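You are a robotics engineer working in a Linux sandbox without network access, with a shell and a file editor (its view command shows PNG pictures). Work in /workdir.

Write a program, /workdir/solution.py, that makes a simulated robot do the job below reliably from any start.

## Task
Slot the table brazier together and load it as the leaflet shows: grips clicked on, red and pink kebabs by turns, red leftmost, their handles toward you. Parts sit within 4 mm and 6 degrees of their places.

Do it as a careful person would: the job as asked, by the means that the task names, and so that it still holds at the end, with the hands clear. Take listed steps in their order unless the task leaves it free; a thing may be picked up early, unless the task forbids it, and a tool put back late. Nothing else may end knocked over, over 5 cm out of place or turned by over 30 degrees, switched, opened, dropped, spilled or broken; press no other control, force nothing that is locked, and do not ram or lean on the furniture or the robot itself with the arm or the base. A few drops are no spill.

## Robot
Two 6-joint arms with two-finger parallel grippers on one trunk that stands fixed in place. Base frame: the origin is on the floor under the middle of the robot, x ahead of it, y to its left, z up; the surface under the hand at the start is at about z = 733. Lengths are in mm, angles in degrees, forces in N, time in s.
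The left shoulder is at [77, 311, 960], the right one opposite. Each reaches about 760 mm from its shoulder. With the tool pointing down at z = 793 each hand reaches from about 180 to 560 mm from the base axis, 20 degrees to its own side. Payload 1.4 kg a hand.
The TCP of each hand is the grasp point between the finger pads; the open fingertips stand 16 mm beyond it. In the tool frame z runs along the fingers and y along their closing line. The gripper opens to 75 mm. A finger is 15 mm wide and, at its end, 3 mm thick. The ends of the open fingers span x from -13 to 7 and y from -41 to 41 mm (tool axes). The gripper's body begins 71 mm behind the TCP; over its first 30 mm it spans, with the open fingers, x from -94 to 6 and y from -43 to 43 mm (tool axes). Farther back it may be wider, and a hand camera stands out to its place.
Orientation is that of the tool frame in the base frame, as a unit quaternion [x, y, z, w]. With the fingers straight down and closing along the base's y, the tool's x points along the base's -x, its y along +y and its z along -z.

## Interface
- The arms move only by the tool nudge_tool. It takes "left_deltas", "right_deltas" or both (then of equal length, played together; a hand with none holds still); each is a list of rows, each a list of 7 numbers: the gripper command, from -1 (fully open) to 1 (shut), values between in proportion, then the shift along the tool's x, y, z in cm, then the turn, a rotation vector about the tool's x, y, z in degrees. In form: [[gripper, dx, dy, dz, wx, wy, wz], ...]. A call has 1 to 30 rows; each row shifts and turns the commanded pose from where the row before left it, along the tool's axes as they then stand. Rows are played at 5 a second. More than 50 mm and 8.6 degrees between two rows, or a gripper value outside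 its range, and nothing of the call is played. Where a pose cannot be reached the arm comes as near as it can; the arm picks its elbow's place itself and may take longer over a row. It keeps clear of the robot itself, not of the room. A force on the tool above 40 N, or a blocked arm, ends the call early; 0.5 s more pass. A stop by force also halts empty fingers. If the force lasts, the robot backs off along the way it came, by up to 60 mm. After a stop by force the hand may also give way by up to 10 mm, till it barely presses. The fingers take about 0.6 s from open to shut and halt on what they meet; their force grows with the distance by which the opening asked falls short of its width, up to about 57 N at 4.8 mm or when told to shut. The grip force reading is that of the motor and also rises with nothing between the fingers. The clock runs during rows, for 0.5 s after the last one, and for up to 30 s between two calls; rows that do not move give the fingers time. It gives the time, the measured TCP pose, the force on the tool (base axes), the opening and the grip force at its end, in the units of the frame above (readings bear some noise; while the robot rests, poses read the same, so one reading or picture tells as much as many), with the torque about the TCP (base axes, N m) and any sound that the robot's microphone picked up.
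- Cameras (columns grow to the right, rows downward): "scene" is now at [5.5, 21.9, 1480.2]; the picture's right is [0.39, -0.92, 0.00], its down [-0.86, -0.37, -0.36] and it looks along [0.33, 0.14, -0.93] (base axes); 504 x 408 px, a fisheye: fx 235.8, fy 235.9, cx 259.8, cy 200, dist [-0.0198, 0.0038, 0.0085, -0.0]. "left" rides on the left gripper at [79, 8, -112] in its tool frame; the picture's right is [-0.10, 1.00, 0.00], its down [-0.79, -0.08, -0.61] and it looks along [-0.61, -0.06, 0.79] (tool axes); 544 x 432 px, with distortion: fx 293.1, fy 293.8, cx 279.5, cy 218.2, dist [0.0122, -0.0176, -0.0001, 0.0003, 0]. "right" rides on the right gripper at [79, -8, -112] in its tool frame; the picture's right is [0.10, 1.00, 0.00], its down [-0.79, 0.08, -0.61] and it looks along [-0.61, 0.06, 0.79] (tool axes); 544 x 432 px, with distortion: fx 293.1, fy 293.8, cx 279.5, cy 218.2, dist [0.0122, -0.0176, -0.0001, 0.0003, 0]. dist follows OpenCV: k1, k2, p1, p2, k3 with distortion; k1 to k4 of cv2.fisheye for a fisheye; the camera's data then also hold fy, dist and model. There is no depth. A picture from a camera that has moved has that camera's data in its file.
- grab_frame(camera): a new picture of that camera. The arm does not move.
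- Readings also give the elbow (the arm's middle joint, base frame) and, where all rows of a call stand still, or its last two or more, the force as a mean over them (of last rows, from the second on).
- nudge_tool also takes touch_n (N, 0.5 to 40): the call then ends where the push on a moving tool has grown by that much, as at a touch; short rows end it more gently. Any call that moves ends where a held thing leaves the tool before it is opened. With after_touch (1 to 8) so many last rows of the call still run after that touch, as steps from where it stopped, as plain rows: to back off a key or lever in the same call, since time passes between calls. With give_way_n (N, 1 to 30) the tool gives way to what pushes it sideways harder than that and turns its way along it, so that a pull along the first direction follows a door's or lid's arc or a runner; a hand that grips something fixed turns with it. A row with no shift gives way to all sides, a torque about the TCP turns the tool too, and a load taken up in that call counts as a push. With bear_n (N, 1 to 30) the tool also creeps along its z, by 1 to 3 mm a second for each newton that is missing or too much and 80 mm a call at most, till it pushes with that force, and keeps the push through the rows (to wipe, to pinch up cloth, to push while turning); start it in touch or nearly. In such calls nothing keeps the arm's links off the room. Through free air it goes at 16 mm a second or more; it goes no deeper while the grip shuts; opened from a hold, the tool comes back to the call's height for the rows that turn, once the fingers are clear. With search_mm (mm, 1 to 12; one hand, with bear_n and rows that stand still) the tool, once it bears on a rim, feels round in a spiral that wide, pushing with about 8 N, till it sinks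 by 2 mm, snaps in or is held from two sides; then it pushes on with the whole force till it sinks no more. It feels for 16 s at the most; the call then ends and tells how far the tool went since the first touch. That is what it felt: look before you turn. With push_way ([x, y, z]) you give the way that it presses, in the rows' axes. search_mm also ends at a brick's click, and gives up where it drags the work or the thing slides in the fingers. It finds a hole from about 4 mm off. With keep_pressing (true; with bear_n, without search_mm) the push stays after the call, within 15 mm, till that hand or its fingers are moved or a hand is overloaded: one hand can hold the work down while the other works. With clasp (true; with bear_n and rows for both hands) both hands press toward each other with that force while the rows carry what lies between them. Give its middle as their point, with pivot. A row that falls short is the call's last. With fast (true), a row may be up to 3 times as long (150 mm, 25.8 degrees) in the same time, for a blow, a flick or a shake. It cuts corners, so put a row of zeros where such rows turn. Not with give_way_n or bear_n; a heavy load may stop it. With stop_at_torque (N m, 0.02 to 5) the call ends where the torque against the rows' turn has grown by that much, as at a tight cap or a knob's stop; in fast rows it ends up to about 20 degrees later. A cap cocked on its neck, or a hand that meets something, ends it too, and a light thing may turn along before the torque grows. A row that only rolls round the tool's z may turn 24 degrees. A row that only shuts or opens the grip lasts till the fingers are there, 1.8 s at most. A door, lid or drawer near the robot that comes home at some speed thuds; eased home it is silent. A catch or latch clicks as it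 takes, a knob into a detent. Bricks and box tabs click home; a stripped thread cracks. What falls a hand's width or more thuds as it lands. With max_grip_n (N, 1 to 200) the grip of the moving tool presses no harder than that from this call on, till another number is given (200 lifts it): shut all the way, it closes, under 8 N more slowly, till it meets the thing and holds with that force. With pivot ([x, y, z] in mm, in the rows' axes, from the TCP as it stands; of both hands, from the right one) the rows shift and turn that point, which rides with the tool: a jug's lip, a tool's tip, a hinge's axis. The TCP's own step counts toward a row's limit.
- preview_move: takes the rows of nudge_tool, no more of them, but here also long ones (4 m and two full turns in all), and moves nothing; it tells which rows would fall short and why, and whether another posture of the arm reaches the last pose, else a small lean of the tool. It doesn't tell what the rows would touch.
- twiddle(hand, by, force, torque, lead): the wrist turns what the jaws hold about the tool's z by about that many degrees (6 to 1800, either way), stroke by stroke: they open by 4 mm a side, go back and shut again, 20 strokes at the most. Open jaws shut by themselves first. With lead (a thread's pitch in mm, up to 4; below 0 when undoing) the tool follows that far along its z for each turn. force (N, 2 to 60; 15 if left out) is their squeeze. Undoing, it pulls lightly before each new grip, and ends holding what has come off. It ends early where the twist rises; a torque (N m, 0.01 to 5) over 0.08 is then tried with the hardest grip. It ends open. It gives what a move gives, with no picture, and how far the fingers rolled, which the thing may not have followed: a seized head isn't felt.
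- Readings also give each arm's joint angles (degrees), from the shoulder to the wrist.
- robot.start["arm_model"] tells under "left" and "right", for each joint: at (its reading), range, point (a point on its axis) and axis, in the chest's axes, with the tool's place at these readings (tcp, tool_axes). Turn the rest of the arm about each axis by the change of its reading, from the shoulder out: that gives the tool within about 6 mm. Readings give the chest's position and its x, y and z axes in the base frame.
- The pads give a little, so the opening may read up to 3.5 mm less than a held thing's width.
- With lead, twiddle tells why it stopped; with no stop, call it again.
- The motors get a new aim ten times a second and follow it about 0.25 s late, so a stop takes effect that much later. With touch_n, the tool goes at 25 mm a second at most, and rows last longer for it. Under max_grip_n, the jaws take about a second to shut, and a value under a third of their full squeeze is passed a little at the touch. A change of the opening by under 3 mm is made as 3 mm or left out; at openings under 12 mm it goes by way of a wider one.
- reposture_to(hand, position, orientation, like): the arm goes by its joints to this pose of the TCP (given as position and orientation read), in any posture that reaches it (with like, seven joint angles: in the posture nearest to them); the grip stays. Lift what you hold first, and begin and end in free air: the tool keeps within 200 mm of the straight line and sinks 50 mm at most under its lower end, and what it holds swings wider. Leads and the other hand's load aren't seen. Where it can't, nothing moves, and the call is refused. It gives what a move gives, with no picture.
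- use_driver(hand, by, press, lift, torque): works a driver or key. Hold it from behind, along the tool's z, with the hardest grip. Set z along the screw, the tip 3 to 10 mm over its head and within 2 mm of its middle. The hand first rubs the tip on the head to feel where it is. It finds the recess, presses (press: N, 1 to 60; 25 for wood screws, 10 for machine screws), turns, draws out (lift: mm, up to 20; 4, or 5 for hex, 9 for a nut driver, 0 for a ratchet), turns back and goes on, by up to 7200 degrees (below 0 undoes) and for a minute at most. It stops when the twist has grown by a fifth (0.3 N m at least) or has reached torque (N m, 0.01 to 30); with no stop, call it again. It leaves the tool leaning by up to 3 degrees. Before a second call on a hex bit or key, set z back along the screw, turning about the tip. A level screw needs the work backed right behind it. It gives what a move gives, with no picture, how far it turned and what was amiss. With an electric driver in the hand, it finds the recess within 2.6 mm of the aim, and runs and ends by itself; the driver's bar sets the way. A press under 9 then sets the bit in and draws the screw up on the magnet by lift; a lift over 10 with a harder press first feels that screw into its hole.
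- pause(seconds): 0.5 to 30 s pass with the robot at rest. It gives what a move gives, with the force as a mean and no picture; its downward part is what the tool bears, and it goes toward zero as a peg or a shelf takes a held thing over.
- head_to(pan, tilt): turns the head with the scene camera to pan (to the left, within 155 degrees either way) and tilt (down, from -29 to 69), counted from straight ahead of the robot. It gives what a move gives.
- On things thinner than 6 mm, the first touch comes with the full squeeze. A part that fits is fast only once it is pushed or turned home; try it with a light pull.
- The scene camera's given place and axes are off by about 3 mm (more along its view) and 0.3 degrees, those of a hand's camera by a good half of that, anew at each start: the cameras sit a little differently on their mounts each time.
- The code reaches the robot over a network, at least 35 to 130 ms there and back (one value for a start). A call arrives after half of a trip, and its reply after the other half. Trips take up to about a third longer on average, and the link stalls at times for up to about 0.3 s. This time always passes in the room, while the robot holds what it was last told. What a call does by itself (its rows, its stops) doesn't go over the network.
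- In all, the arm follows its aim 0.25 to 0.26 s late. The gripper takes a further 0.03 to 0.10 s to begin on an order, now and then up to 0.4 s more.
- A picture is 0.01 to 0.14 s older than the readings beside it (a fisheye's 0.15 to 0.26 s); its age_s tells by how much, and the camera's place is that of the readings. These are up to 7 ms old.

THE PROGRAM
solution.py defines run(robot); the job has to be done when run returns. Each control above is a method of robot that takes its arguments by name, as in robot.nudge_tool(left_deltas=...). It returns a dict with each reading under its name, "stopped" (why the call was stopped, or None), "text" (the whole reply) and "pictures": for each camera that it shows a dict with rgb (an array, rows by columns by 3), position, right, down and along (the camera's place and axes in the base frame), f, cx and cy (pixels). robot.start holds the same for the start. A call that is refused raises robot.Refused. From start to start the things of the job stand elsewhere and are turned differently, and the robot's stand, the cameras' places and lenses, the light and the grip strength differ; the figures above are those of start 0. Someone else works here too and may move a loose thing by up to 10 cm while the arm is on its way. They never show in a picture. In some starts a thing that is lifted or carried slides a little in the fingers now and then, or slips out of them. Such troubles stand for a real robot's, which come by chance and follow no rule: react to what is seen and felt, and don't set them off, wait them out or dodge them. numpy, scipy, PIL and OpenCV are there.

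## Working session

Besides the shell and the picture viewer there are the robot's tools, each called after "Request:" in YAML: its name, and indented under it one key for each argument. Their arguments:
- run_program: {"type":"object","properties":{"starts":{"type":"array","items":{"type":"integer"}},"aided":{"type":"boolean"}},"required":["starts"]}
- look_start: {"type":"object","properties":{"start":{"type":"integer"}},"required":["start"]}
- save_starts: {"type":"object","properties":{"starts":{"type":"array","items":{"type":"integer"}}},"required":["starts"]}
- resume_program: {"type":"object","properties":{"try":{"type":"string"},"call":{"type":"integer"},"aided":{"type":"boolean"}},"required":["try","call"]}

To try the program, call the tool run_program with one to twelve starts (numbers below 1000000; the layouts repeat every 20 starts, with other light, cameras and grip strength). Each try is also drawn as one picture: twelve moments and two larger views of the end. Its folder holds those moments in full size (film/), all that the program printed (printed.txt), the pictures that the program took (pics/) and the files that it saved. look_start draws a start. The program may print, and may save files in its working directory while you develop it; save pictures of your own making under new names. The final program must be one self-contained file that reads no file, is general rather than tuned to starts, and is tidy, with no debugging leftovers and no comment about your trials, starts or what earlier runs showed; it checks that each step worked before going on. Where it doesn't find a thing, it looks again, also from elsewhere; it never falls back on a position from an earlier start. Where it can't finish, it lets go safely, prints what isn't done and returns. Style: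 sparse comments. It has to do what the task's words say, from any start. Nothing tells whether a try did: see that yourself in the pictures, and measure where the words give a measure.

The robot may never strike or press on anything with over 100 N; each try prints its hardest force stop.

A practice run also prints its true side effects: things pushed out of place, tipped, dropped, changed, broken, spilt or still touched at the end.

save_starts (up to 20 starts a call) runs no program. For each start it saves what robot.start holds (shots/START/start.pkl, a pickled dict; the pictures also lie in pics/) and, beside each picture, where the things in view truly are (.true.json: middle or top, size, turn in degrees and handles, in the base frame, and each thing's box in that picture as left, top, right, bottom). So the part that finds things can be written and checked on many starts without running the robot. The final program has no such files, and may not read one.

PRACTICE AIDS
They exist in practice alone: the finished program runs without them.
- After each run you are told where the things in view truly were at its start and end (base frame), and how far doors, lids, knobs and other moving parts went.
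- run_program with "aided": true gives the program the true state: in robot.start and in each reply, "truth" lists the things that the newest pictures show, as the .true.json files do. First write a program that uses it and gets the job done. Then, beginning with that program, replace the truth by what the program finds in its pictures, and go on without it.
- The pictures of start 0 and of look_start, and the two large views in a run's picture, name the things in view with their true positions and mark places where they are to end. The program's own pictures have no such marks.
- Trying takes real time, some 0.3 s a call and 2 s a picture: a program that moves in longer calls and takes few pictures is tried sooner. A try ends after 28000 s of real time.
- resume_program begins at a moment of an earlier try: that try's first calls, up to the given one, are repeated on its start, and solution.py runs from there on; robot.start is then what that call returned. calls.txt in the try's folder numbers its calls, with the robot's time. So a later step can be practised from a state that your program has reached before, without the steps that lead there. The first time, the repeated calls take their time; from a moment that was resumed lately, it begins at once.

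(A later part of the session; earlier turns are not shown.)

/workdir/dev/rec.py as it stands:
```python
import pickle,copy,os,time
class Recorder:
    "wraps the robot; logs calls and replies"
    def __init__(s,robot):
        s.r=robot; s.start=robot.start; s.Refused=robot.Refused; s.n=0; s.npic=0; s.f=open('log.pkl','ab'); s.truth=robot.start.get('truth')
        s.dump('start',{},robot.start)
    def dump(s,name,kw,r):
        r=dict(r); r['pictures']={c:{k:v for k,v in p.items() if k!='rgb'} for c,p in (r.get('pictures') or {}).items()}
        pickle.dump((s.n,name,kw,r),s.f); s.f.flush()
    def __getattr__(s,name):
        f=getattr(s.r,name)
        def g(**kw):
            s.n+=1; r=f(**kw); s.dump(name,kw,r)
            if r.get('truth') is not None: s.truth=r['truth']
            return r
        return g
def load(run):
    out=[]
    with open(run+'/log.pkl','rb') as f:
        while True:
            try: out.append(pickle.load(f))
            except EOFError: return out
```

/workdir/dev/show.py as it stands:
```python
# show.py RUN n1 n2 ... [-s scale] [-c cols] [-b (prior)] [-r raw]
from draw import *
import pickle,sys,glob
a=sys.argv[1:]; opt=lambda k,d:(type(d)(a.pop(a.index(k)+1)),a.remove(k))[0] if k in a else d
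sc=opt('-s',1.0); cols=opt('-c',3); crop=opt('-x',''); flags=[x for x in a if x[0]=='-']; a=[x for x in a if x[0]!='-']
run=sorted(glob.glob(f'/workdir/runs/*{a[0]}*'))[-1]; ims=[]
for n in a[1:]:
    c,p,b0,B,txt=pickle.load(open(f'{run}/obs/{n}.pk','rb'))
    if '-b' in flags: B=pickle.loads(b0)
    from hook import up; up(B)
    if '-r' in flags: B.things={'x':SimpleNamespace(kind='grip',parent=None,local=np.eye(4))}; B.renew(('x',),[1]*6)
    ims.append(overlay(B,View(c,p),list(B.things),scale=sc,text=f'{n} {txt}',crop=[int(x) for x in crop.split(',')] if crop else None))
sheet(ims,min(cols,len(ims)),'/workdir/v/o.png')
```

```bash
cd /workdir/dev; cat > t97.py <<'EOF'
import sys,glob,numpy as np,os
from rec import load
for run in sorted(glob.glob('/workdir/runs/0[5-9]*')):
    if not os.path.exists(run+'/log.pkl'): continue
    try: L=load(run)
    except Exception as e: print(run,e); continue
    cur=None; out=[]
    for n,name,kw,r in L:
        if name!='nudge_tool': continue
        h='left' if 'left_deltas' in kw else 'right'; g=kw[h+'_deltas'][0][0]
        if kw.get('max_grip_n')==4 and g>0.99: cur=(n,h,[])
        elif cur and h==cur[1] and g<0.99:
            a=np.array(cur[2]); out.append(f"{cur[0]}{h[0]} w{a[0,0]:.1f}>{a[:,0].min():.1f} f{a[0,1]:.1f}/{np.median(a[:,1]):.1f}/{a[:,1].max():.1f}"); cur=None
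        if cur: cur[2].append((r[cur[1]+'_grip_width'],r[cur[1]+'_gripper_force']))
    if out: print(os.path.basename(run),' | '.join(out))
EOF
python3 t97.py
```

```text
052_start102 404r w24.1>23.9 f3.0/3.2/3.8 | 425r w23.9>23.9 f3.2/3.2/3.5 | 446r w23.7>23.7 f3.4/3.3/3.7
052_start105 563r w23.1>23.1 f5.5/5.0/5.6 | 585r w23.4>23.4 f4.2/4.5/5.1 | 607r w23.4>23.4 f4.7/4.2/4.7
052_start107 493r w22.9>22.9 f4.2/4.6/4.9 | 517r w23.7>23.7 f3.2/3.0/3.9 | 540r w22.9>22.9 f4.7/4.5/5.0
052_start109 571r w22.8>22.5 f7.5/6.8/7.5 | 593r w23.7>23.7 f4.1/4.1/4.7 | 616r w23.9>23.9 f3.9/4.0/4.3
053_start67 598r w22.9>22.9 f4.1/4.3/4.9 | 620r w23.0>23.0 f3.8/4.0/4.5 | 641r w23.0>0.0 f4.7/4.7/12.5 | 665r w23.0>23.0 f4.5/4.0/4.5
053_start77 482r w23.9>23.9 f3.5/3.4/3.6 | 505r w23.0>23.0 f4.4/4.8/5.1 | 530r w23.2>23.2 f4.3/4.3/5.0
055_start210 411r w23.9>23.9 f4.1/3.9/4.3 | 432r w23.9>23.9 f4.0/3.6/4.5 | 457r w23.9>23.9 f4.2/3.8/4.3
055_start211 497r w23.8>0.0 f4.3/3.8/45.1 | 521r w23.8>23.8 f3.4/4.2/4.3 | 541r w24.2>24.0 f4.3/3.5/4.3 | 565r w23.4>23.4 f5.4/4.9/5.7
055_start212 504r w23.9>23.9 f3.2/3.2/3.5 | 524r w22.6>22.3 f7.6/5.8/7.6 | 549r w23.2>23.2 f3.5/3.8/4.0
055_start213 467r w22.7>22.7 f7.6/7.0/7.6 | 491r w22.2>22.2 f7.1/6.4/7.1 | 514r w24.0>24.0 f3.9/3.4/3.9
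055_start214 391r w23.8>21.8 f3.1/5.7/6.7 | 408l w22.7>0.0 f4.7/20.9/37.3 | 434l w23.2>23.2 f5.2/4.7/5.2 | 462r w21.6>21.6 f6.3/6.3/6.6 | 483r w23.1>23.1 f5.2/4.8/5.9
055_start215 465r w23.2>23.2 f5.4/5.0/5.5 | 488r w23.9>23.9 f3.1/3.4/3.7 | 511r w23.9>23.9 f3.2/3.9/4.2
055_start216 452r w23.0>23.0 f4.3/4.1/4.5 | 474r w23.8>23.8 f3.3/2.5/3.3 | 496r w23.6>23.6 f3.0/3.0/3.4
055_start217 514r w23.8>23.8 f3.9/3.2/3.9 | 536r w23.0>23.0 f4.9/4.7/5.0 | 556r w23.6>23.6 f3.9/3.3/3.9
055_start218 488r w24.0>24.0 f3.1/3.1/3.4 | 510r w24.0>24.0 f2.6/3.2/3.5 | 532r w23.2>23.2 f5.1/4.8/5.2
055_start219 575r w23.7>23.7 f2.9/3.4/3.9 | 596r w23.7>23.7 f3.5/3.5/3.6 | 619r w23.7>23.7 f3.1/3.1/3.6
056_start214 433l w24.8>23.0 f3.9/4.7/5.1
057_start214 432l w22.5>22.4 f7.1/5.8/7.1
058_start214 433l w23.9>23.9 f3.8/3.4/3.8
059_start220 488r w23.4>23.4 f3.3/3.0/4.0 | 510r w24.0>21.3 f2.6/4.5/6.3 | 533r w22.5>22.5 f2.6/3.1/3.4 | 554r w23.4>23.4 f3.7/3.2/3.7 | 581r w0.0>0.0 f11.5/11.5/11.5 | 604l w26.7>25.5 f12.1/6.0/12.1
059_start221 592r w23.9>23.9 f3.7/3.6/3.7 | 615r w22.8>22.5 f7.0/6.6/7.2 | 636r w23.7>23.7 f4.2/2.5/4.2 | 659r w22.5>22.5 f7.4/6.8/7.4 | 683r w22.4>22.3 f6.9/6.2/6.9 | 707r w23.1>0.0 f3.7/4.8/6.7 | 731r w22.7>22.4 f7.8/5.9/7.8
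059_start222 466r w23.1>23.1 f4.9/4.6/4.9 | 489r w23.2>23.2 f4.3/4.3/4.3 | 514r w23.8>23.8 f3.3/3.3/3.6 | 537r w23.6>23.6 f3.4/3.5/3.7
059_start223 489r w23.1>23.1 f4.4/4.3/4.8 | 512r w23.9>23.9 f2.6/2.9/3.1 | 535r w22.6>22.4 f6.2/6.2/6.2 | 558r w24.2>24.2 f3.2/3.1/3.2 | 583r w22.6>22.4 f6.2/5.8/6.2 | 600r w23.4>23.4 f3.2/3.6/4.1
059_start224 545r w23.0>23.0 f4.6/4.2/4.6 | 569r w24.0>24.0 f3.0/2.6/3.0 | 594r w24.0>19.7 f2.5/6.3/7.1 | 625r w23.5>23.5 f3.2/3.2/3.2 | 650r w23.0>23.0 f3.3/3.6/4.1
059_start225 496r w23.0>23.0 f4.5/4.5/4.7 | 521r w23.8>23.8 f3.2/3.4/3.8 | 543r w23.0>23.0 f5.2/4.8/5.2 | 564r w24.1>23.8 f2.9/3.3/3.7 | 589r w23.2>23.2 f4.3/4.4/5.1
060_start214 433l w21.6>21.0 f9.6/7.0/9.6 | 454r w22.4>22.1 f7.6/6.0/7.6
061_start224 593r w23.0>23.0 f3.6/3.8/4.2 | 615r w23.3>23.3 f3.7/3.6/3.8 | 632r w23.3>23.3 f3.2/3.8/4.2
062_start226 501r w24.0>24.0 f3.8/4.0/4.6 | 529l w23.6>23.6 f5.0/4.6/5.0 | 552r w22.8>22.4 f6.6/6.9/7.5 | 575r w23.6>23.6 f3.8/4.2/4.4
062_start230 540r w24.0>24.0 f3.6/3.8/4.3 | 567l w21.6>21.4 f8.2/7.3/8.2 | 591r w22.8>22.6 f6.6/6.6/7.2 | 613r w22.3>22.3 f6.5/6.5/7.5
064_start233 494r w22.2>22.2 f6.9/7.0/7.7 | 517r w24.0>24.0 f3.2/3.7/4.1 | 542r w23.4>23.4 f4.8/4.8/5.0
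064_start234 419r w22.7>22.4 f7.6/6.0/7.6 | 441r w23.5>23.5 f4.2/4.1/4.7 | 462r w23.5>23.5 f4.1/4.1/5.0
064_start235 494r w23.2>23.2 f5.2/5.0/5.2 | 516r w23.9>23.9 f3.5/3.3/3.5 | 539r w23.2>23.2 f4.6/4.9/5.1 | 571r w23.2>23.2 f4.0/4.2/5.0
064_start236 442r w23.0>23.0 f4.4/4.5/4.9 | 465r w23.0>23.0 f4.3/4.2/4.4 | 486r w23.0>23.0 f4.6/4.2/4.6
064_start237 571r w23.2>23.2 f5.6/5.3/5.6 | 595r w24.1>24.1 f3.4/3.5/4.1 | 618r w23.2>23.2 f4.9/5.1/6.0
064_start238 472r w23.1>23.1 f4.3/4.5/5.2 | 494r w23.9>23.9 f3.0/3.0/3.2 | 519r w23.0>23.0 f4.8/4.7/5.1
064_start239 581r w24.1>24.1 f3.9/3.3/3.9 | 603r w23.5>23.5 f4.8/4.4/4.8 | 624r w23.7>23.5 f4.6/4.2/4.8
064_start241 566r w23.0>23.0 f4.0/4.0/4.6 | 590r w23.8>23.8 f2.4/2.6/3.0 | 613r w23.0>23.0 f3.8/3.8/4.5
068_start300 517r w23.0>23.0 f4.6/4.4/5.0 | 553r w23.0>23.0 f3.6/4.4/4.7 | 574r w23.1>23.1 f3.6/4.1/4.5
068_start302 473r w22.9>22.9 f4.5/4.3/4.7 | 497r w23.0>22.9 f3.9/4.3/4.8 | 521r w23.0>22.9 f4.0/4.0/4.5 | 553r w23.0>23.0 f4.0/4.0/4.7
068_start311 475r w23.3>23.3 f4.7/4.9/5.1 | 498r w24.1>24.1 f3.5/3.6/3.9 | 521r w22.6>22.5 f6.4/6.8/7.3 | 550r w22.9>22.9 f6.1/5.7/6.1
068_start312 636r w23.0>23.0 f3.9/4.0/4.8 | 657r w24.0>24.0 f2.6/2.6/2.9 | 679r w23.0>23.0 f3.4/3.8/4.3
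068_start316 490r w23.0>23.0 f4.1/4.2/4.6 | 511r w23.0>23.0 f4.0/4.2/5.0 | 533r w23.8>23.7 f3.0/2.9/3.7
068_start318 532r w23.2>23.2 f5.0/5.0/5.2 | 553r w24.2>24.0 f3.4/3.3/3.5 | 574r w24.2>24.2 f3.0/3.1/3.6
070_start311 544r w13.5>13.5 f4.9/4.8/5.3
072_start311 665l w14.2>14.2 f2.6/2.8/2.9 | 681l w12.3>5.7 f9.3/7.7/9.3 | 697l w6.2>6.2 f44.3/8.3/44.3 | 713l w5.3>5.3 f59.0/6.5/59.0
078_start401 532r w23.0>23.0 f3.8/4.2/4.6 | 555r w23.8>23.8 f3.1/3.0/3.4 | 577r w23.8>23.8 f3.2/3.1/3.4
078_start402 423r w22.6>22.6 f7.0/7.5/8.4 | 446r w23.7>23.7 f5.5/4.3/5.5 | 468r w21.9>17.4 f8.7/8.7/15.7
078_start405 503r w22.0>22.0 f7.4/7.5/7.7 | 527r w23.3>23.3 f4.3/4.8/5.2 | 549r w23.5>23.5 f4.4/4.5/5.2
078_start410 422r w23.9>23.9 f3.9/3.7/4.0 | 446r w24.1>21.7 f3.9/6.8/7.2 | 471r w23.8>23.8 f3.3/3.5/4.2
078_start412 587r w21.8>20.3 f5.9/7.0/7.3 | 612r w23.4>23.2 f3.7/3.6/3.9 | 635r w23.4>23.4 f3.7/3.7/3.8
078_start413 480r w23.2>23.2 f4.8/4.9/5.1 | 506r w23.6>23.4 f5.2/4.2/5.2 | 529r w24.1>24.1 f3.5/3.1/3.5
078_start414 409r w23.8>23.8 f3.5/3.6/4.1 | 431r w22.4>22.4 f6.1/6.2/6.6 | 458r w23.6>23.6 f4.6/4.2/4.6
078_start415 561r w22.9>22.9 f4.5/4.5/5.0 | 587r w22.9>0.0 f3.7/16.1/28.0 | 611r w23.0>23.0 f3.9/3.9/4.3 | 643r w23.8>23.8 f3.0/2.9/3.2
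078_start416 496r w23.8>23.8 f4.1/3.8/4.1 | 520r w23.2>23.2 f5.1/5.2/5.7 | 541r w24.1>24.1 f3.2/3.6/4.0
078_start418 490r w22.4>22.4 f7.0/6.7/7.5 | 512r w23.4>23.4 f3.8/4.2/4.7 | 533r w23.4>23.4 f4.2/4.2/4.5
078_start419 489r w22.4>22.4 f7.2/6.8/7.2 | 513r w23.8>23.8 f3.8/3.9/4.8 | 536r w22.4>22.1 f7.2/6.2/7.2
```

```bash
cd /workdir/dev; ls ../runs/078_start402/obs | sort -n | tail -14 | tr '\n' ' '; python3 show.py 078_start402 464 470 475 476 483 484 -s 1 -c 3 -r; grep -n -B2 -A14 "pink" ../src/b_shapes.py | head -80
```

```text
443.pk 448.pk 450.pk 453.pk 454.pk 460.pk 464.pk 470.pk 472.pk 475.pk 476.pk 483.pk 486.pk 488.pk 231-
232-SHAPES = dict(base=base_shape(), end_plate=end_plate_shape(), side_plate=side_plate_shape(), grate=grate_shape(),
233:              briquette=briquette_shape(), grip=grip_shape(), red_kebab=kebab_shape(RED), pink_kebab=kebab_shape(PINK),
234-              tray=tray_shape(), rack=rack_shape(), leaflet=leaflet_shape())
235-# A skewer that has fallen may lie with its blade on edge.
236:ON_EDGE = dict(red_kebab=kebab_shape(RED, UPRIGHT), pink_kebab=kebab_shape(PINK, UPRIGHT))
237-
238-# Corners of the finger on the +y side, with its pad at y = 0.
239-FINGER_OUTER = np.array([[6.4, 2.2, 16], [6.2, 6.9, -9.7], [7.3, 18.5, -41.5], [7.8, 22.1, -51.7]])
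240-FINGER_BACK = np.array([[-5.2, 0, 15.8], [-17.6, 0, 1.6], [-33.4, 1.2, -14.5]])
241-
242-
243-@functools.lru_cache(maxsize=200)
244-def hand_shape(hand, opening):
245-    s = Shape()
246-    for a in (1, -1):
247-        def moved(points):
248-            return (np.array(points, float) + (0, opening / 2, 0)) * (1, a, 1)
249-        s.solid(moved([(x, y, z) for z, thick, back in ((16, 3, -5.5), (-10, 6.5, -33))
250-                       for x in (6.5, back) for y in (0, thick)]), DARK)Traceback (most recent call last):
  File "/workdir/dev/show.py", line 8, in <module>
    c,p,b0,B,txt=pickle.load(open(f'{run}/obs/{n}.pk','rb'))
                             ~~~~^^^^^^^^^^^^^^^^^^^^^^^^^^
FileNotFoundError: [Errno 2] No such file or directory: '/workdir/runs/078_start402/obs/484.pk'
```

View /workdir/v/o.png

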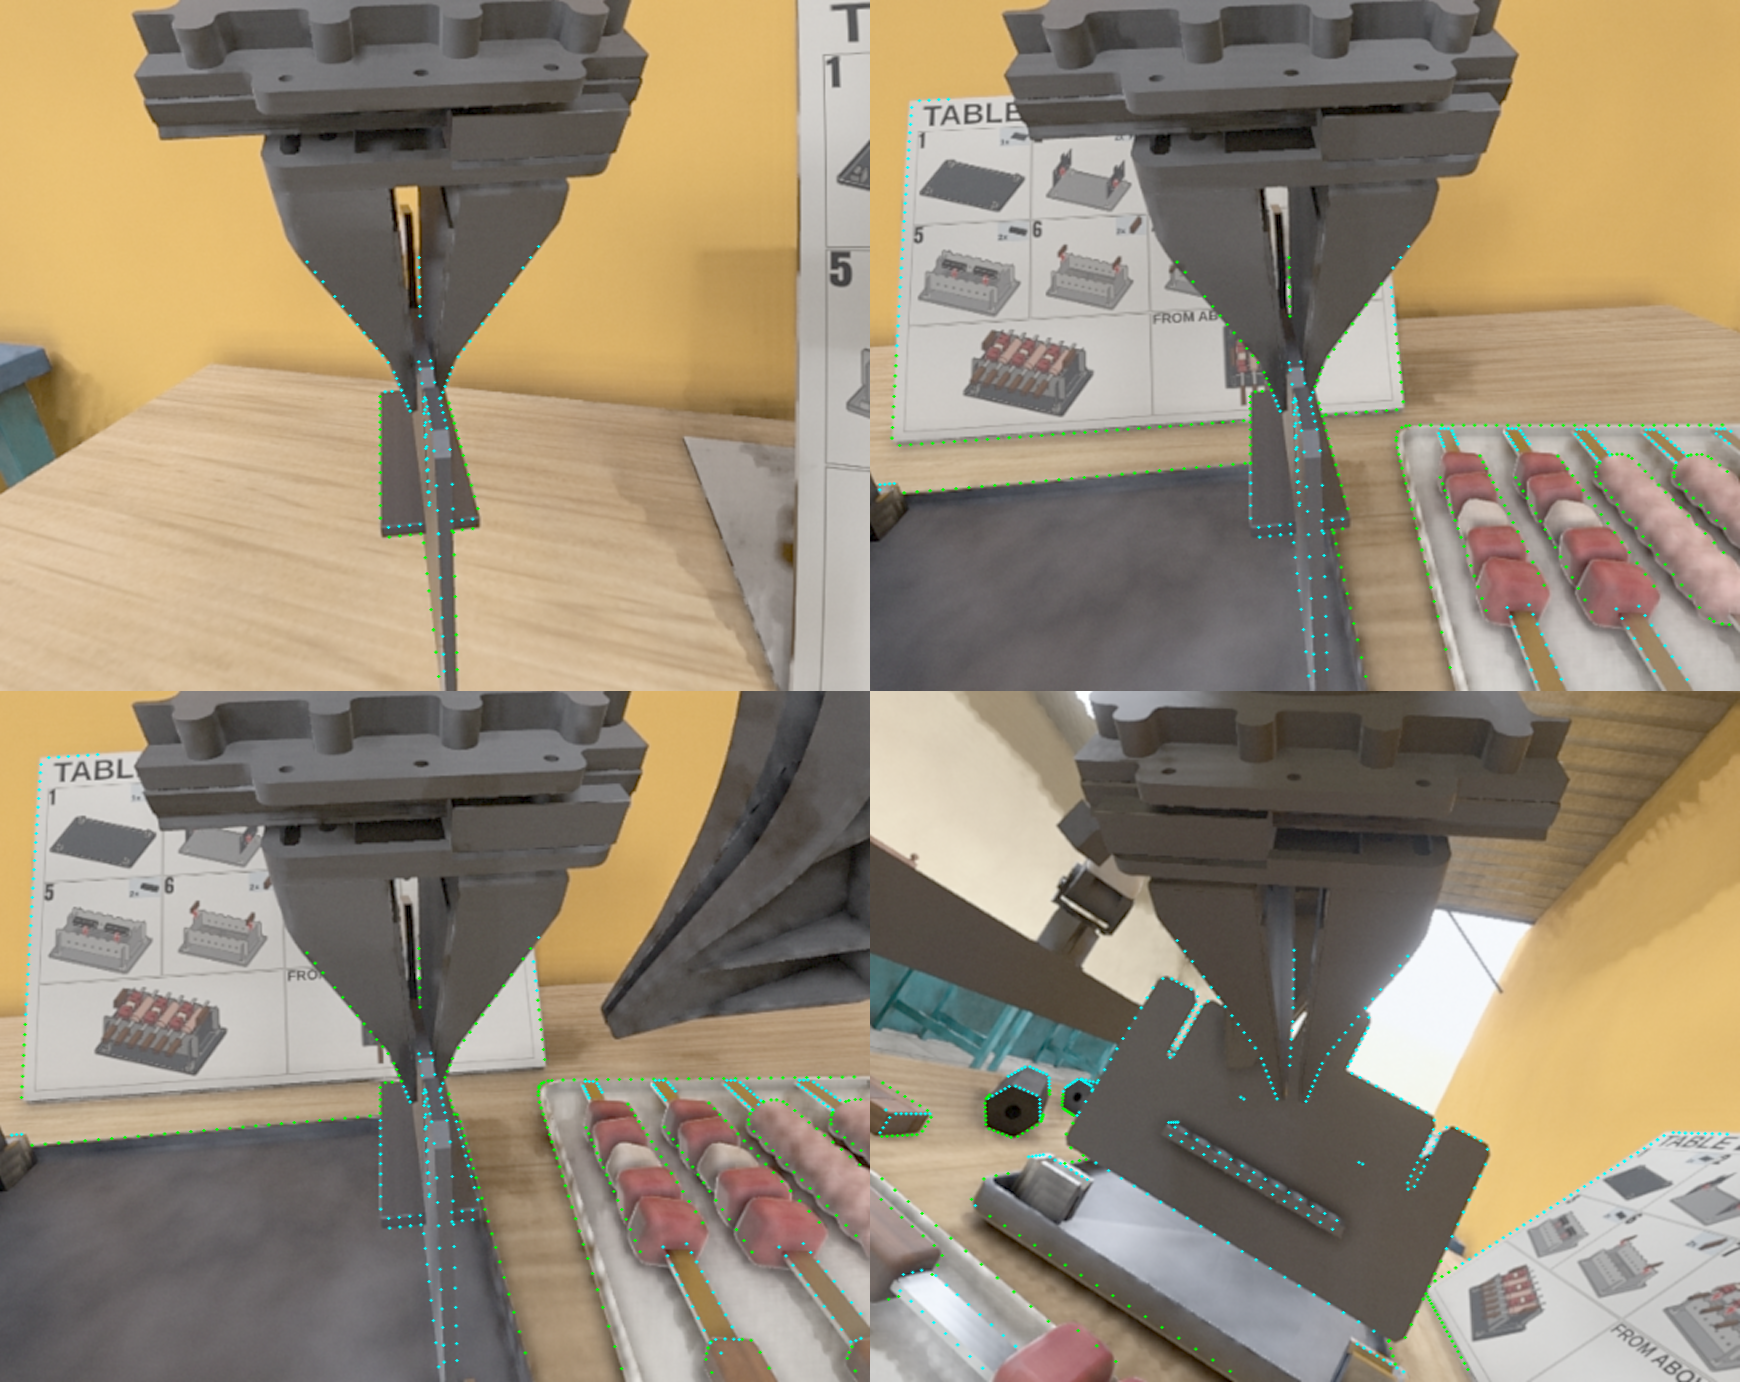

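```bash
cd /workdir/dev; python3 show.py 078_start402 464 470 475 476 483 486 -s 1 -c 3 -r; grep -n -A28 "^def kebab_shape" ../src/b_shapes.py; grep -n -E "^(RED|PINK)" ../src/b_shapes.py
```

```text
191:def kebab_shape(meat, roll=np.eye(4)):
192-    s = Shape()
193-    s.slack = 0.55
194-    s.prism(rounded(7.3, 6.1, 2.5, 3), (-159.3, -96), BROWN, roll @ LENGTHWISE, solid=True, face=0, creases=False)
195-    for a, b in ((-96, -48), (48, 89.5)):
196-        s.prism([(a, -4.6), (b, -4.6), (b, 4.6), (a, 4.6)], (-1, 1), ANY, roll, solid=True)
197-    s.slack = 1.3
198-    s.lathe(MEAT[meat], meat)
199-    return s.finish()
200-
201-
202-def tray_shape():
203-    s = Shape()
204-    s.block((-142, 142), (-149, 149), (0, 4), WHITE)
205-    s.slack = 1.2
206-    s.prism(rounded(144, 151, 14), (3, 10), WHITE, face=0)
207-    for a in (1, -1):
208-        s.block((-138, 138), sorted((a * 147, a * 151)), (0, 11), WHITE)
209-        s.block(sorted((a * 140, a * 144)), (-145, 145), (0, 11), WHITE)
210-    return s.finish(30)
211-
212-
213-RACK_PITCH, RACK_FLOOR = 55.0, 6.0
214-
215-
216-def rack_shape():
217-    s = Shape()
218-    for x in (-40, 40):
219-        s.block((x - 9, x + 9), (-28, 3 * RACK_PITCH + 28), (0, RACK_FLOOR), ANY)
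```

View /workdir/v/o.png

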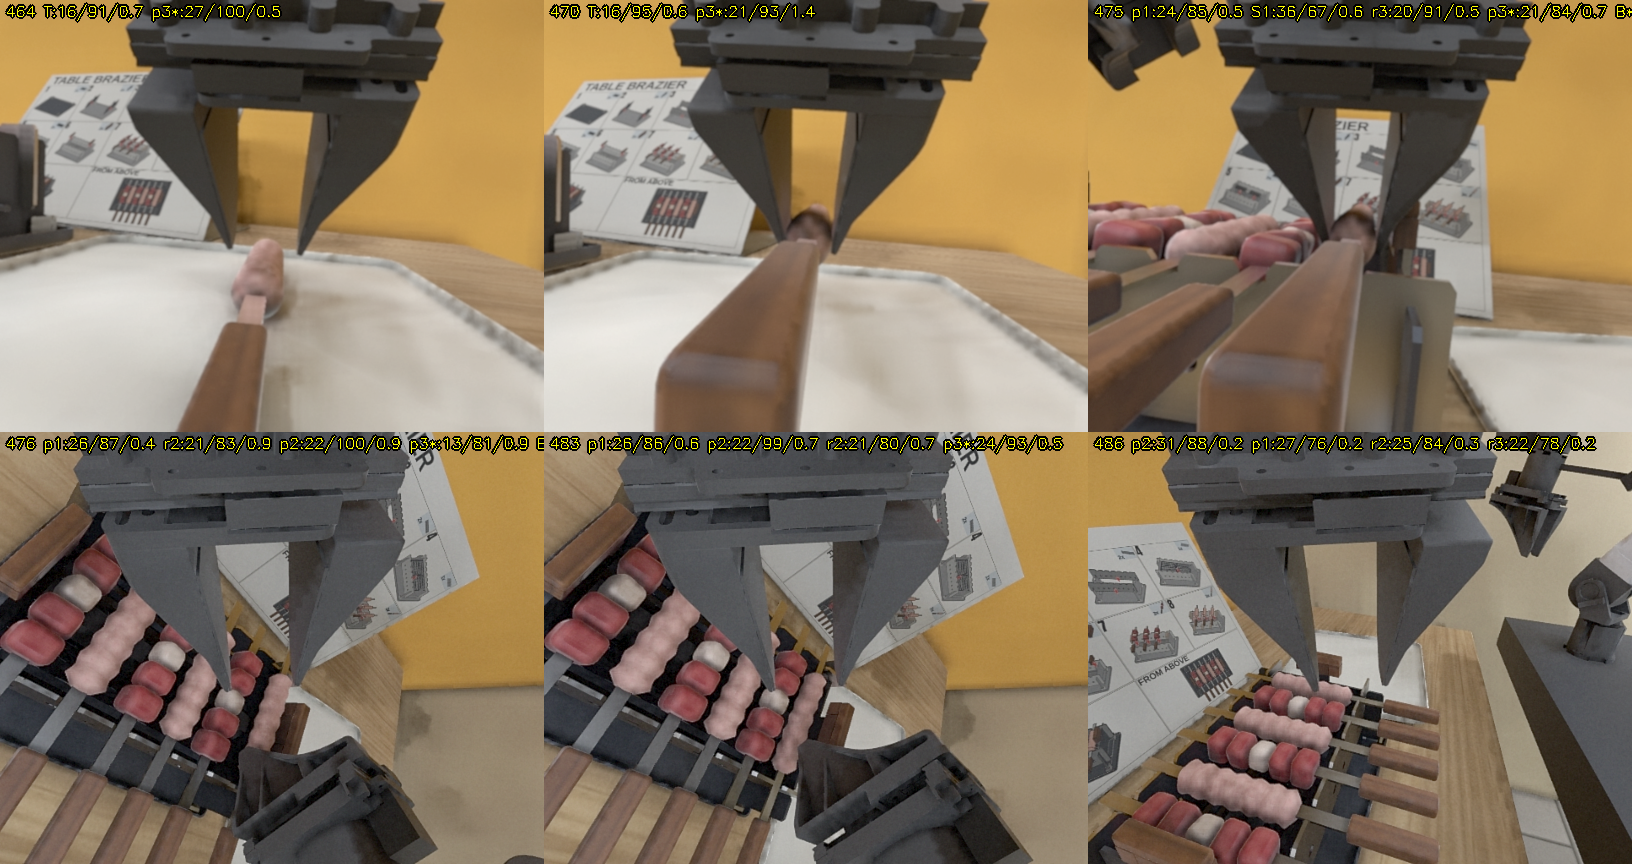

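```bash
cd /workdir; for d in runs/06[48]* runs/078*; do [ -f $d/dev.log ] && grep -B7 "put pink.*'pink_kebab', 2" $d/dev.log | grep -E "choose|in hand" | tr '\n' ' ' | sed -E "s/ +/ /g; s/^/$(basename $d)/"; echo; done | cut -c1-190; grep -A6 "^MEAT" src/b_shapes.py
```

```text
064_start233 choose ('right', 'pink_kebab3') edge [-48.4 0. 6.7 0. 132. 0. ] 6.7 in hand 23.4 [-0.7 0.1 0.7 -0.6 0.1 0.1] 
064_start234 choose ('right', 'pink_kebab2') edge [-50.6 0. 11.5 0. 140. 0. ] 9.7 in hand 23.5 [ 0.7 0. -0.3 0. -0.5 0.2] 
064_start235 choose ('right', 'pink_kebab3') edge [-48.4 0. 6.7 0. 132. 0. ] 6.7 in hand 23.2 [-2.3 0. 3.6 0.8 -1.1 0.3] choose ('right', 'pink_kebab3') edge [-50.6 0. 11.5 0. 140. 0. ] 11.3
064_start236 choose ('right', 'pink_kebab2') edge [-48.4 0. 6.7 0. 132. 0. ] 6.7 in hand 23.0 [-0.6 0.1 0.7 -0.2 -0.1 0.2] 
064_start237 choose ('right', 'pink_kebab3') edge [-48.4 0. 6.7 0. 132. 0. ] 6.8 in hand 23.2 [-0.4 -0.1 -3.3 -1.4 6.8 -0.4] 
064_start238 choose ('right', 'pink_kebab1') edge [-48.4 0. 6.7 0. 132. 0. ] 6.8 in hand 23.0 [-1. 0. -0. 0. -0.3 -0. ] 
064_start239 choose ('right', 'pink_kebab3') edge [-48.4 0. 6.7 0. 132. 0. ] 6.8 in hand 23.5 [-1.4 0.1 -0.2 0.2 -0.5 0.1] 

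064_start241 choose ('right', 'pink_kebab3') edge [-48.4 0. 6.7 0. 132. 0. ] 6.8 in hand 23.0 [-0.8 0. -0.8 0.6 -0.6 0.1] 

068_start300 choose ('right', 'pink_kebab2') edge [-48.4 0. 6.7 0. 132. 0. ] 6.9 in hand 23.1 [-4.5 0. 4. 1.4 -1.4 0.4] 
068_start302 choose ('right', 'pink_kebab2') edge [-48.4 0. 6.7 0. 132. 0. ] 6.7 in hand 23.0 [-3.8 0.2 2.2 -0.2 -0.4 0.5] choose ('right', 'pink_kebab2') edge [-50.6 0. 11.5 0. 140. 0. ] 11
068_start311 choose ('right', 'pink_kebab2') edge [-48.4 0. 6.7 0. 132. 0. ] 6.7 in hand 22.5 [-1.1 0.1 3. -0.1 -1.1 0.6] choose ('right', 'pink_kebab2') edge [-50.6 0. 11.5 0. 140. 0. ] 11.
068_start312 choose ('right', 'pink_kebab3') edge [-48.4 0. 6.7 0. 132. 0. ] 7.0 in hand 23.0 [-0. 0.1 0.2 0.1 -0.4 0.2] 

068_start318 choose ('right', 'pink_kebab3') edge [-48.4 0. 6.7 0. 132. 0. ] 6.8 in hand 24.2 [-1.5 0. 0.8 -0.1 1.5 0.1] 
078_start401 choose ('right', 'pink_kebab2') edge [-48.4 0. 6.7 0. 132. 0. ] 6.8 in hand 23.8 [-1.2 0.1 -1.1 -0.1 -0.3 0.2] choose ('right', 'pink_kebab2') edge [-52.1 0. 10. 0. 132. 0. ] 12
078_start402 choose ('right', 'pink_kebab3') edge [-48.4 0. 6.7 0. 132. 0. ] 6.8 in hand 21.9 [ 0.1 0.2 0.2 0.2 -0.5 0.6] 
078_start405 choose ('right', 'pink_kebab3') edge [-48.4 0. 6.7 0. 132. 0. ] 6.7 in hand 23.5 [-0.6 0.1 -0.5 0.3 -0.3 -0. ] 
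078_start410 choose ('right', 'pink_kebab2') edge [-48.4 0. 6.7 0. 132. 0. ] 6.9 in hand 23.8 [ 1.3 0. 1.1 0.2 0.1 -0. ] 
078_start412 choose ('right', 'pink_kebab2') edge [-48.4 0. 6.7 0. 132. 0. ] 6.9 in hand 23.4 [ 1. 0.1 0.9 0.4 -0.5 0.1] 
078_start413 choose ('right', 'pink_kebab3') edge [-48.4 0. 6.7 0. 132. 0. ] 6.8 in hand 24.1 [ 0.2 -0. 0.3 -0.3 2.9 0.3] 
078_start414 choose ('right', 'pink_kebab2') edge [-48.4 0. 6.7 0. 132. 0. ] 6.7 in hand 23.6 [ 0.9 -0. 0.8 -0.4 0.3 -0. ] 
078_start415 in hand 23.8 [-2.6 -0.2 0.4 -1.7 18.7 -0.2] 
078_start416 choose ('right', 'pink_kebab1') edge [-48.4 0. 6.7 0. 132. 0. ] 6.8 in hand 24.1 [0.4 0.1 0.3 0.2 0.6 0.1] 

078_start418 choose ('right', 'pink_kebab3') edge [-48.4 0. 6.7 0. 132. 0. ] 6.8 in hand 23.4 [ 0.7 0.1 0.7 -0.2 -0.1 0.2] 
078_start419 choose ('right', 'pink_kebab3') edge [-48.4 0. 6.7 0. 132. 0. ] 6.8 in hand 22.1 [ 0.9 0.1 0.8 0.2 -0.7 0.1] 
MEAT = {RED: [(-52, 14.4), (52, 14.4)], PINK: [(-55.3, 6), (-49.8, 12.2), (45.8, 12.2), (52.3, 6)]}


def kebab_shape(meat, roll=np.eye(4)):
    s = Shape()
    s.slack = 0.55
    s.prism(rounded(7.3, 6.1, 2.5, 3), (-159.3, -96), BROWN, roll @ LENGTHWISE, solid=True, face=0, creases=False)
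```

```bash
cd /workdir; python3 dev/lg.py 078_start401 540 640 -p | cut -c1-200
```

```text
  [540] L r2:23/83/0.3 r3:15/92/0.3 S1:33/88/0.5 p3*:26/94/1.0 B*:8/85/0.4
  mouth [0.1 -1.2 14.1 -0.1 0.1 -0.1] [0.4 0.3 0.3 1.3 0.2 0.2]
  down [0.1 -0. -0.8 -0.1 0.2 -0.1] [0.1 -0.1 0.7]
  [546] L r2:23/77/0.2 r3:16/94/0.3 r1:18/95/0.4 p3*:24/88/1.1
  placed [-0.2 -0.1 0.3 -0.5 -0.2 -0.5]
CK 546 p3 clock 981 t=1226 M315
  choose ('right', 'pink_kebab1') edge [-22. 0. 7. 0. 164. 0.] 3.2
  [550] R p2:26/97/2.2 T:16/100/1.0 p1*:26/100/1.3
  at grasp [0.3 0.3 -0.2]
  closed 23.8 [0.2 0.3 -0.5 -0.1 0.1 -0.3]
  [557] R p2:26/97/1.6 T:16/100/0.5 p1*:26/99/1.4
  in hand 23.8 [-0. 0.1 -0.1 0.1 -0.5 0.1]
CK 557 p3 clock 1000 t=1241 M315
  put pink_kebab1 right ('pink_kebab', 1) [2.2]
  [559] R S1:67/81/0.8 G:55/76/0.6 g1:20/80/2.0 p1*:26/98/0.4 B*:0/0/0.0
  blind [-0.7 0.5 16.4 -0.2 0.1 0.1]
  [562] R S1:76/82/1.3 g1:21/84/0.9 p3:23/99/1.1 p1*:26/98/0.3 B*:0/0/0.0
  [563] L p3:23/83/0.4 r1:21/81/0.7 S1:28/93/0.3 p1*:28/87/1.1 B*:4/93/0.2
  mouth [-2.2 0.4 16. 0. 0.7 0.2] [0.3 0.3 0.3 1.3 0.2 0.2]
  down [0.9 0.8 -0.6 0.2 -0. -0.1] [0.9 0.7 0.8]
  [569] L p3:23/83/0.4 r1:21/85/0.4 r3:20/91/0.4 p1*:27/95/0.9
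  placed [0.8 0.3 0.4 -0.4 -0.2 -0.1]
CK 569 p1 clock 1022 t=1272 M315
  choose ('right', 'pink_kebab2') edge [-48.4 0. 6.7 0. 132. 0. ] 6.8
  [573] R T:8/98/1.1 p2*:27/86/2.5
  at grasp [-0.1 0.7 -1.2]
  closed 23.8 [0.4 0.2 -1.6 -0.1 -0.2 0.1]
  [579] R T:12/100/1.3 p2*:22/93/1.7
  in hand 23.8 [-1.2 0.1 -1.1 -0.1 -0.3 0.2]
CK 579 p1 clock 1042 t=1288 M315
  put pink_kebab2 right ('pink_kebab', 2) [3.5]
  [581] R p1:27/89/0.4 T:9/82/0.2 S1:27/66/0.4 p2*:22/92/0.7 B*:0/0/0.0
  blind [0.3 1.5 15.1 -0.3 0.3 0.2]
  doubt {'right'} 0.7 0.74 False 0.25 [-0.2 -0. 0. 0. -0. 0. ]
  doubt {'right'} 0.7 0.74 False 1.0 [-0.1 -0. 0. 0. -0.1 0.1]
  [585] R p1:23/82/0.5 S1:34/48/0.5 r3:19/91/0.3 p2*:22/91/0.3 B*:0/0/0.0
  [586] L p1:26/96/0.3 p3:22/95/0.4 r1:20/96/0.5 p2*:15/89/1.1 B*:7/92/0.5
  mouth [-3.6 1. 15.1 -0.2 0.5 0.2] [1.9 0.4 0.5 0.8 0.2 0.2]
  down [1.9 -0.2 0.3 0.2 -0.6 -0.2] [1.8 -0.1 1.3]
  [592] L p1:26/97/0.3 p3:22/95/0.3 r1:20/97/0.3 p2*:16/93/0.9
  placed [4.2 0.1 0.2 0.3 -0.1 0. ]
CK 592 p2 clock 1065 t=1323 M315
  [595] R p2:31/80/0.3 p1:28/96/0.3 r3:25/83/0.2 r1:21/92/0.4
  [597] R p2:32/95/0.9 r3:24/82/0.4 p1:25/84/0.4 E2:30/81/0.4
  reconsider pink_kebab2 [(0.72), (0.72)] [3.6 1.1 0.2 -0.8 -0.4 -0. ]
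  choose ('right', 'pink_kebab2') edge [-52.1 0. 10. 0. 132. 0. ] 12.5
  [600] R p1:26/85/0.2 S1:37/58/0.4 T:7/88/0.2 p2*:24/94/1.0
  at grasp [0.8 0.1 0.6]
  closed 23.8 [1.1 0. -0.5 -0.2 0.3 0.3]
  [606] R p1:28/85/1.8 g1:12/95/1.0 T:9/76/0.2 p2*:29/68/2.5
  in hand 23.8 [-1. -0.6 3.5 -0.5 18.6 1. ] {'pink_kebab2'}
CK 606 p1 clock 1092 t=1351 M315
  put pink_kebab2 right ('pink_kebab', 2) [5.8 5.8]
  [608] R p1:11/89/0.2 S1:28/77/0.8 g1:9/81/0.4 p2*:30/76/2.0 B*:0/0/0.0
  blind [-0.6 1.3 22. 20.6 -0.1 -0.2]
  doubt {'right'} 0.65 0.72 False 0.25 [-0.2 -0.1 0. -0.1 -0.2 -0. ]
  doubt {'right'} 0.65 0.74 True 1.0 [0.1 -0.2 0.2 -0.2 -0.6 0.1]
  [612] R S1:26/83/0.7 r3:18/60/2.0 p2*:27/73/1.5 B*:0/0/0.0
  [613] L p1:22/83/0.3 r1:19/75/0.3 r3:20/79/0.3 p2*:22/78/1.0 B*:3/94/0.1
  mouth [3. -0.9 24.6 20.2 4.3 -0.6] [0.5 0.6 0.4 1.6 0.3 0.3]
  !! f_motion.Setback: the hand met something carry_on:34 carry_on:313 put:38 put:288 settle:248
CK 620 p1 clock 1127 p2:8/8 t=1398 M315
  put pink_kebab2 right ('pink_kebab', 2) [inf inf]
  !! f_motion.Setback: no spot to leave pink_kebab2 for another grasp carry_on:34 carry_on:318 relay:296
CK 622 p1 clock 1132 p2:8/8 t=1406 M315
  put pink_kebab2 right ('pink_kebab', 2) [inf inf]
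  !! f_motion.Setback: no spot to leave pink_kebab2 for another grasp carry_on:34 carry_on:318 relay:296
CK 624 p1 clock 1138 p2:8/8 t=1415 M315
  put pink_kebab2 right ('pink_kebab', 2) [inf inf]
  !! f_motion.Setback: no spot to leave pink_kebab2 for another grasp carry_on:34 carry_on:318 relay:296
CK 626 p1 clock 1143 p2:7/8 t=1423 M315
  put pink_kebab2 right ('pink_kebab', 2) [inf inf]
  !! f_motion.Setback: no spot to leave pink_kebab2 for another grasp carry_on:34 carry_on:318 relay:296
CK 628 p1 clock 1148 p2:7/8 t=1432 M315
  put pink_kebab2 right ('pink_kebab', 2) [inf inf]
  !! f_motion.Setback: no spot to leave pink_kebab2 for another grasp carry_on:34 carry_on:318 relay:296
  [630] R r3:18/90/0.5 p2*:32/65/1.5
CK 631 end t=1457 M315
```

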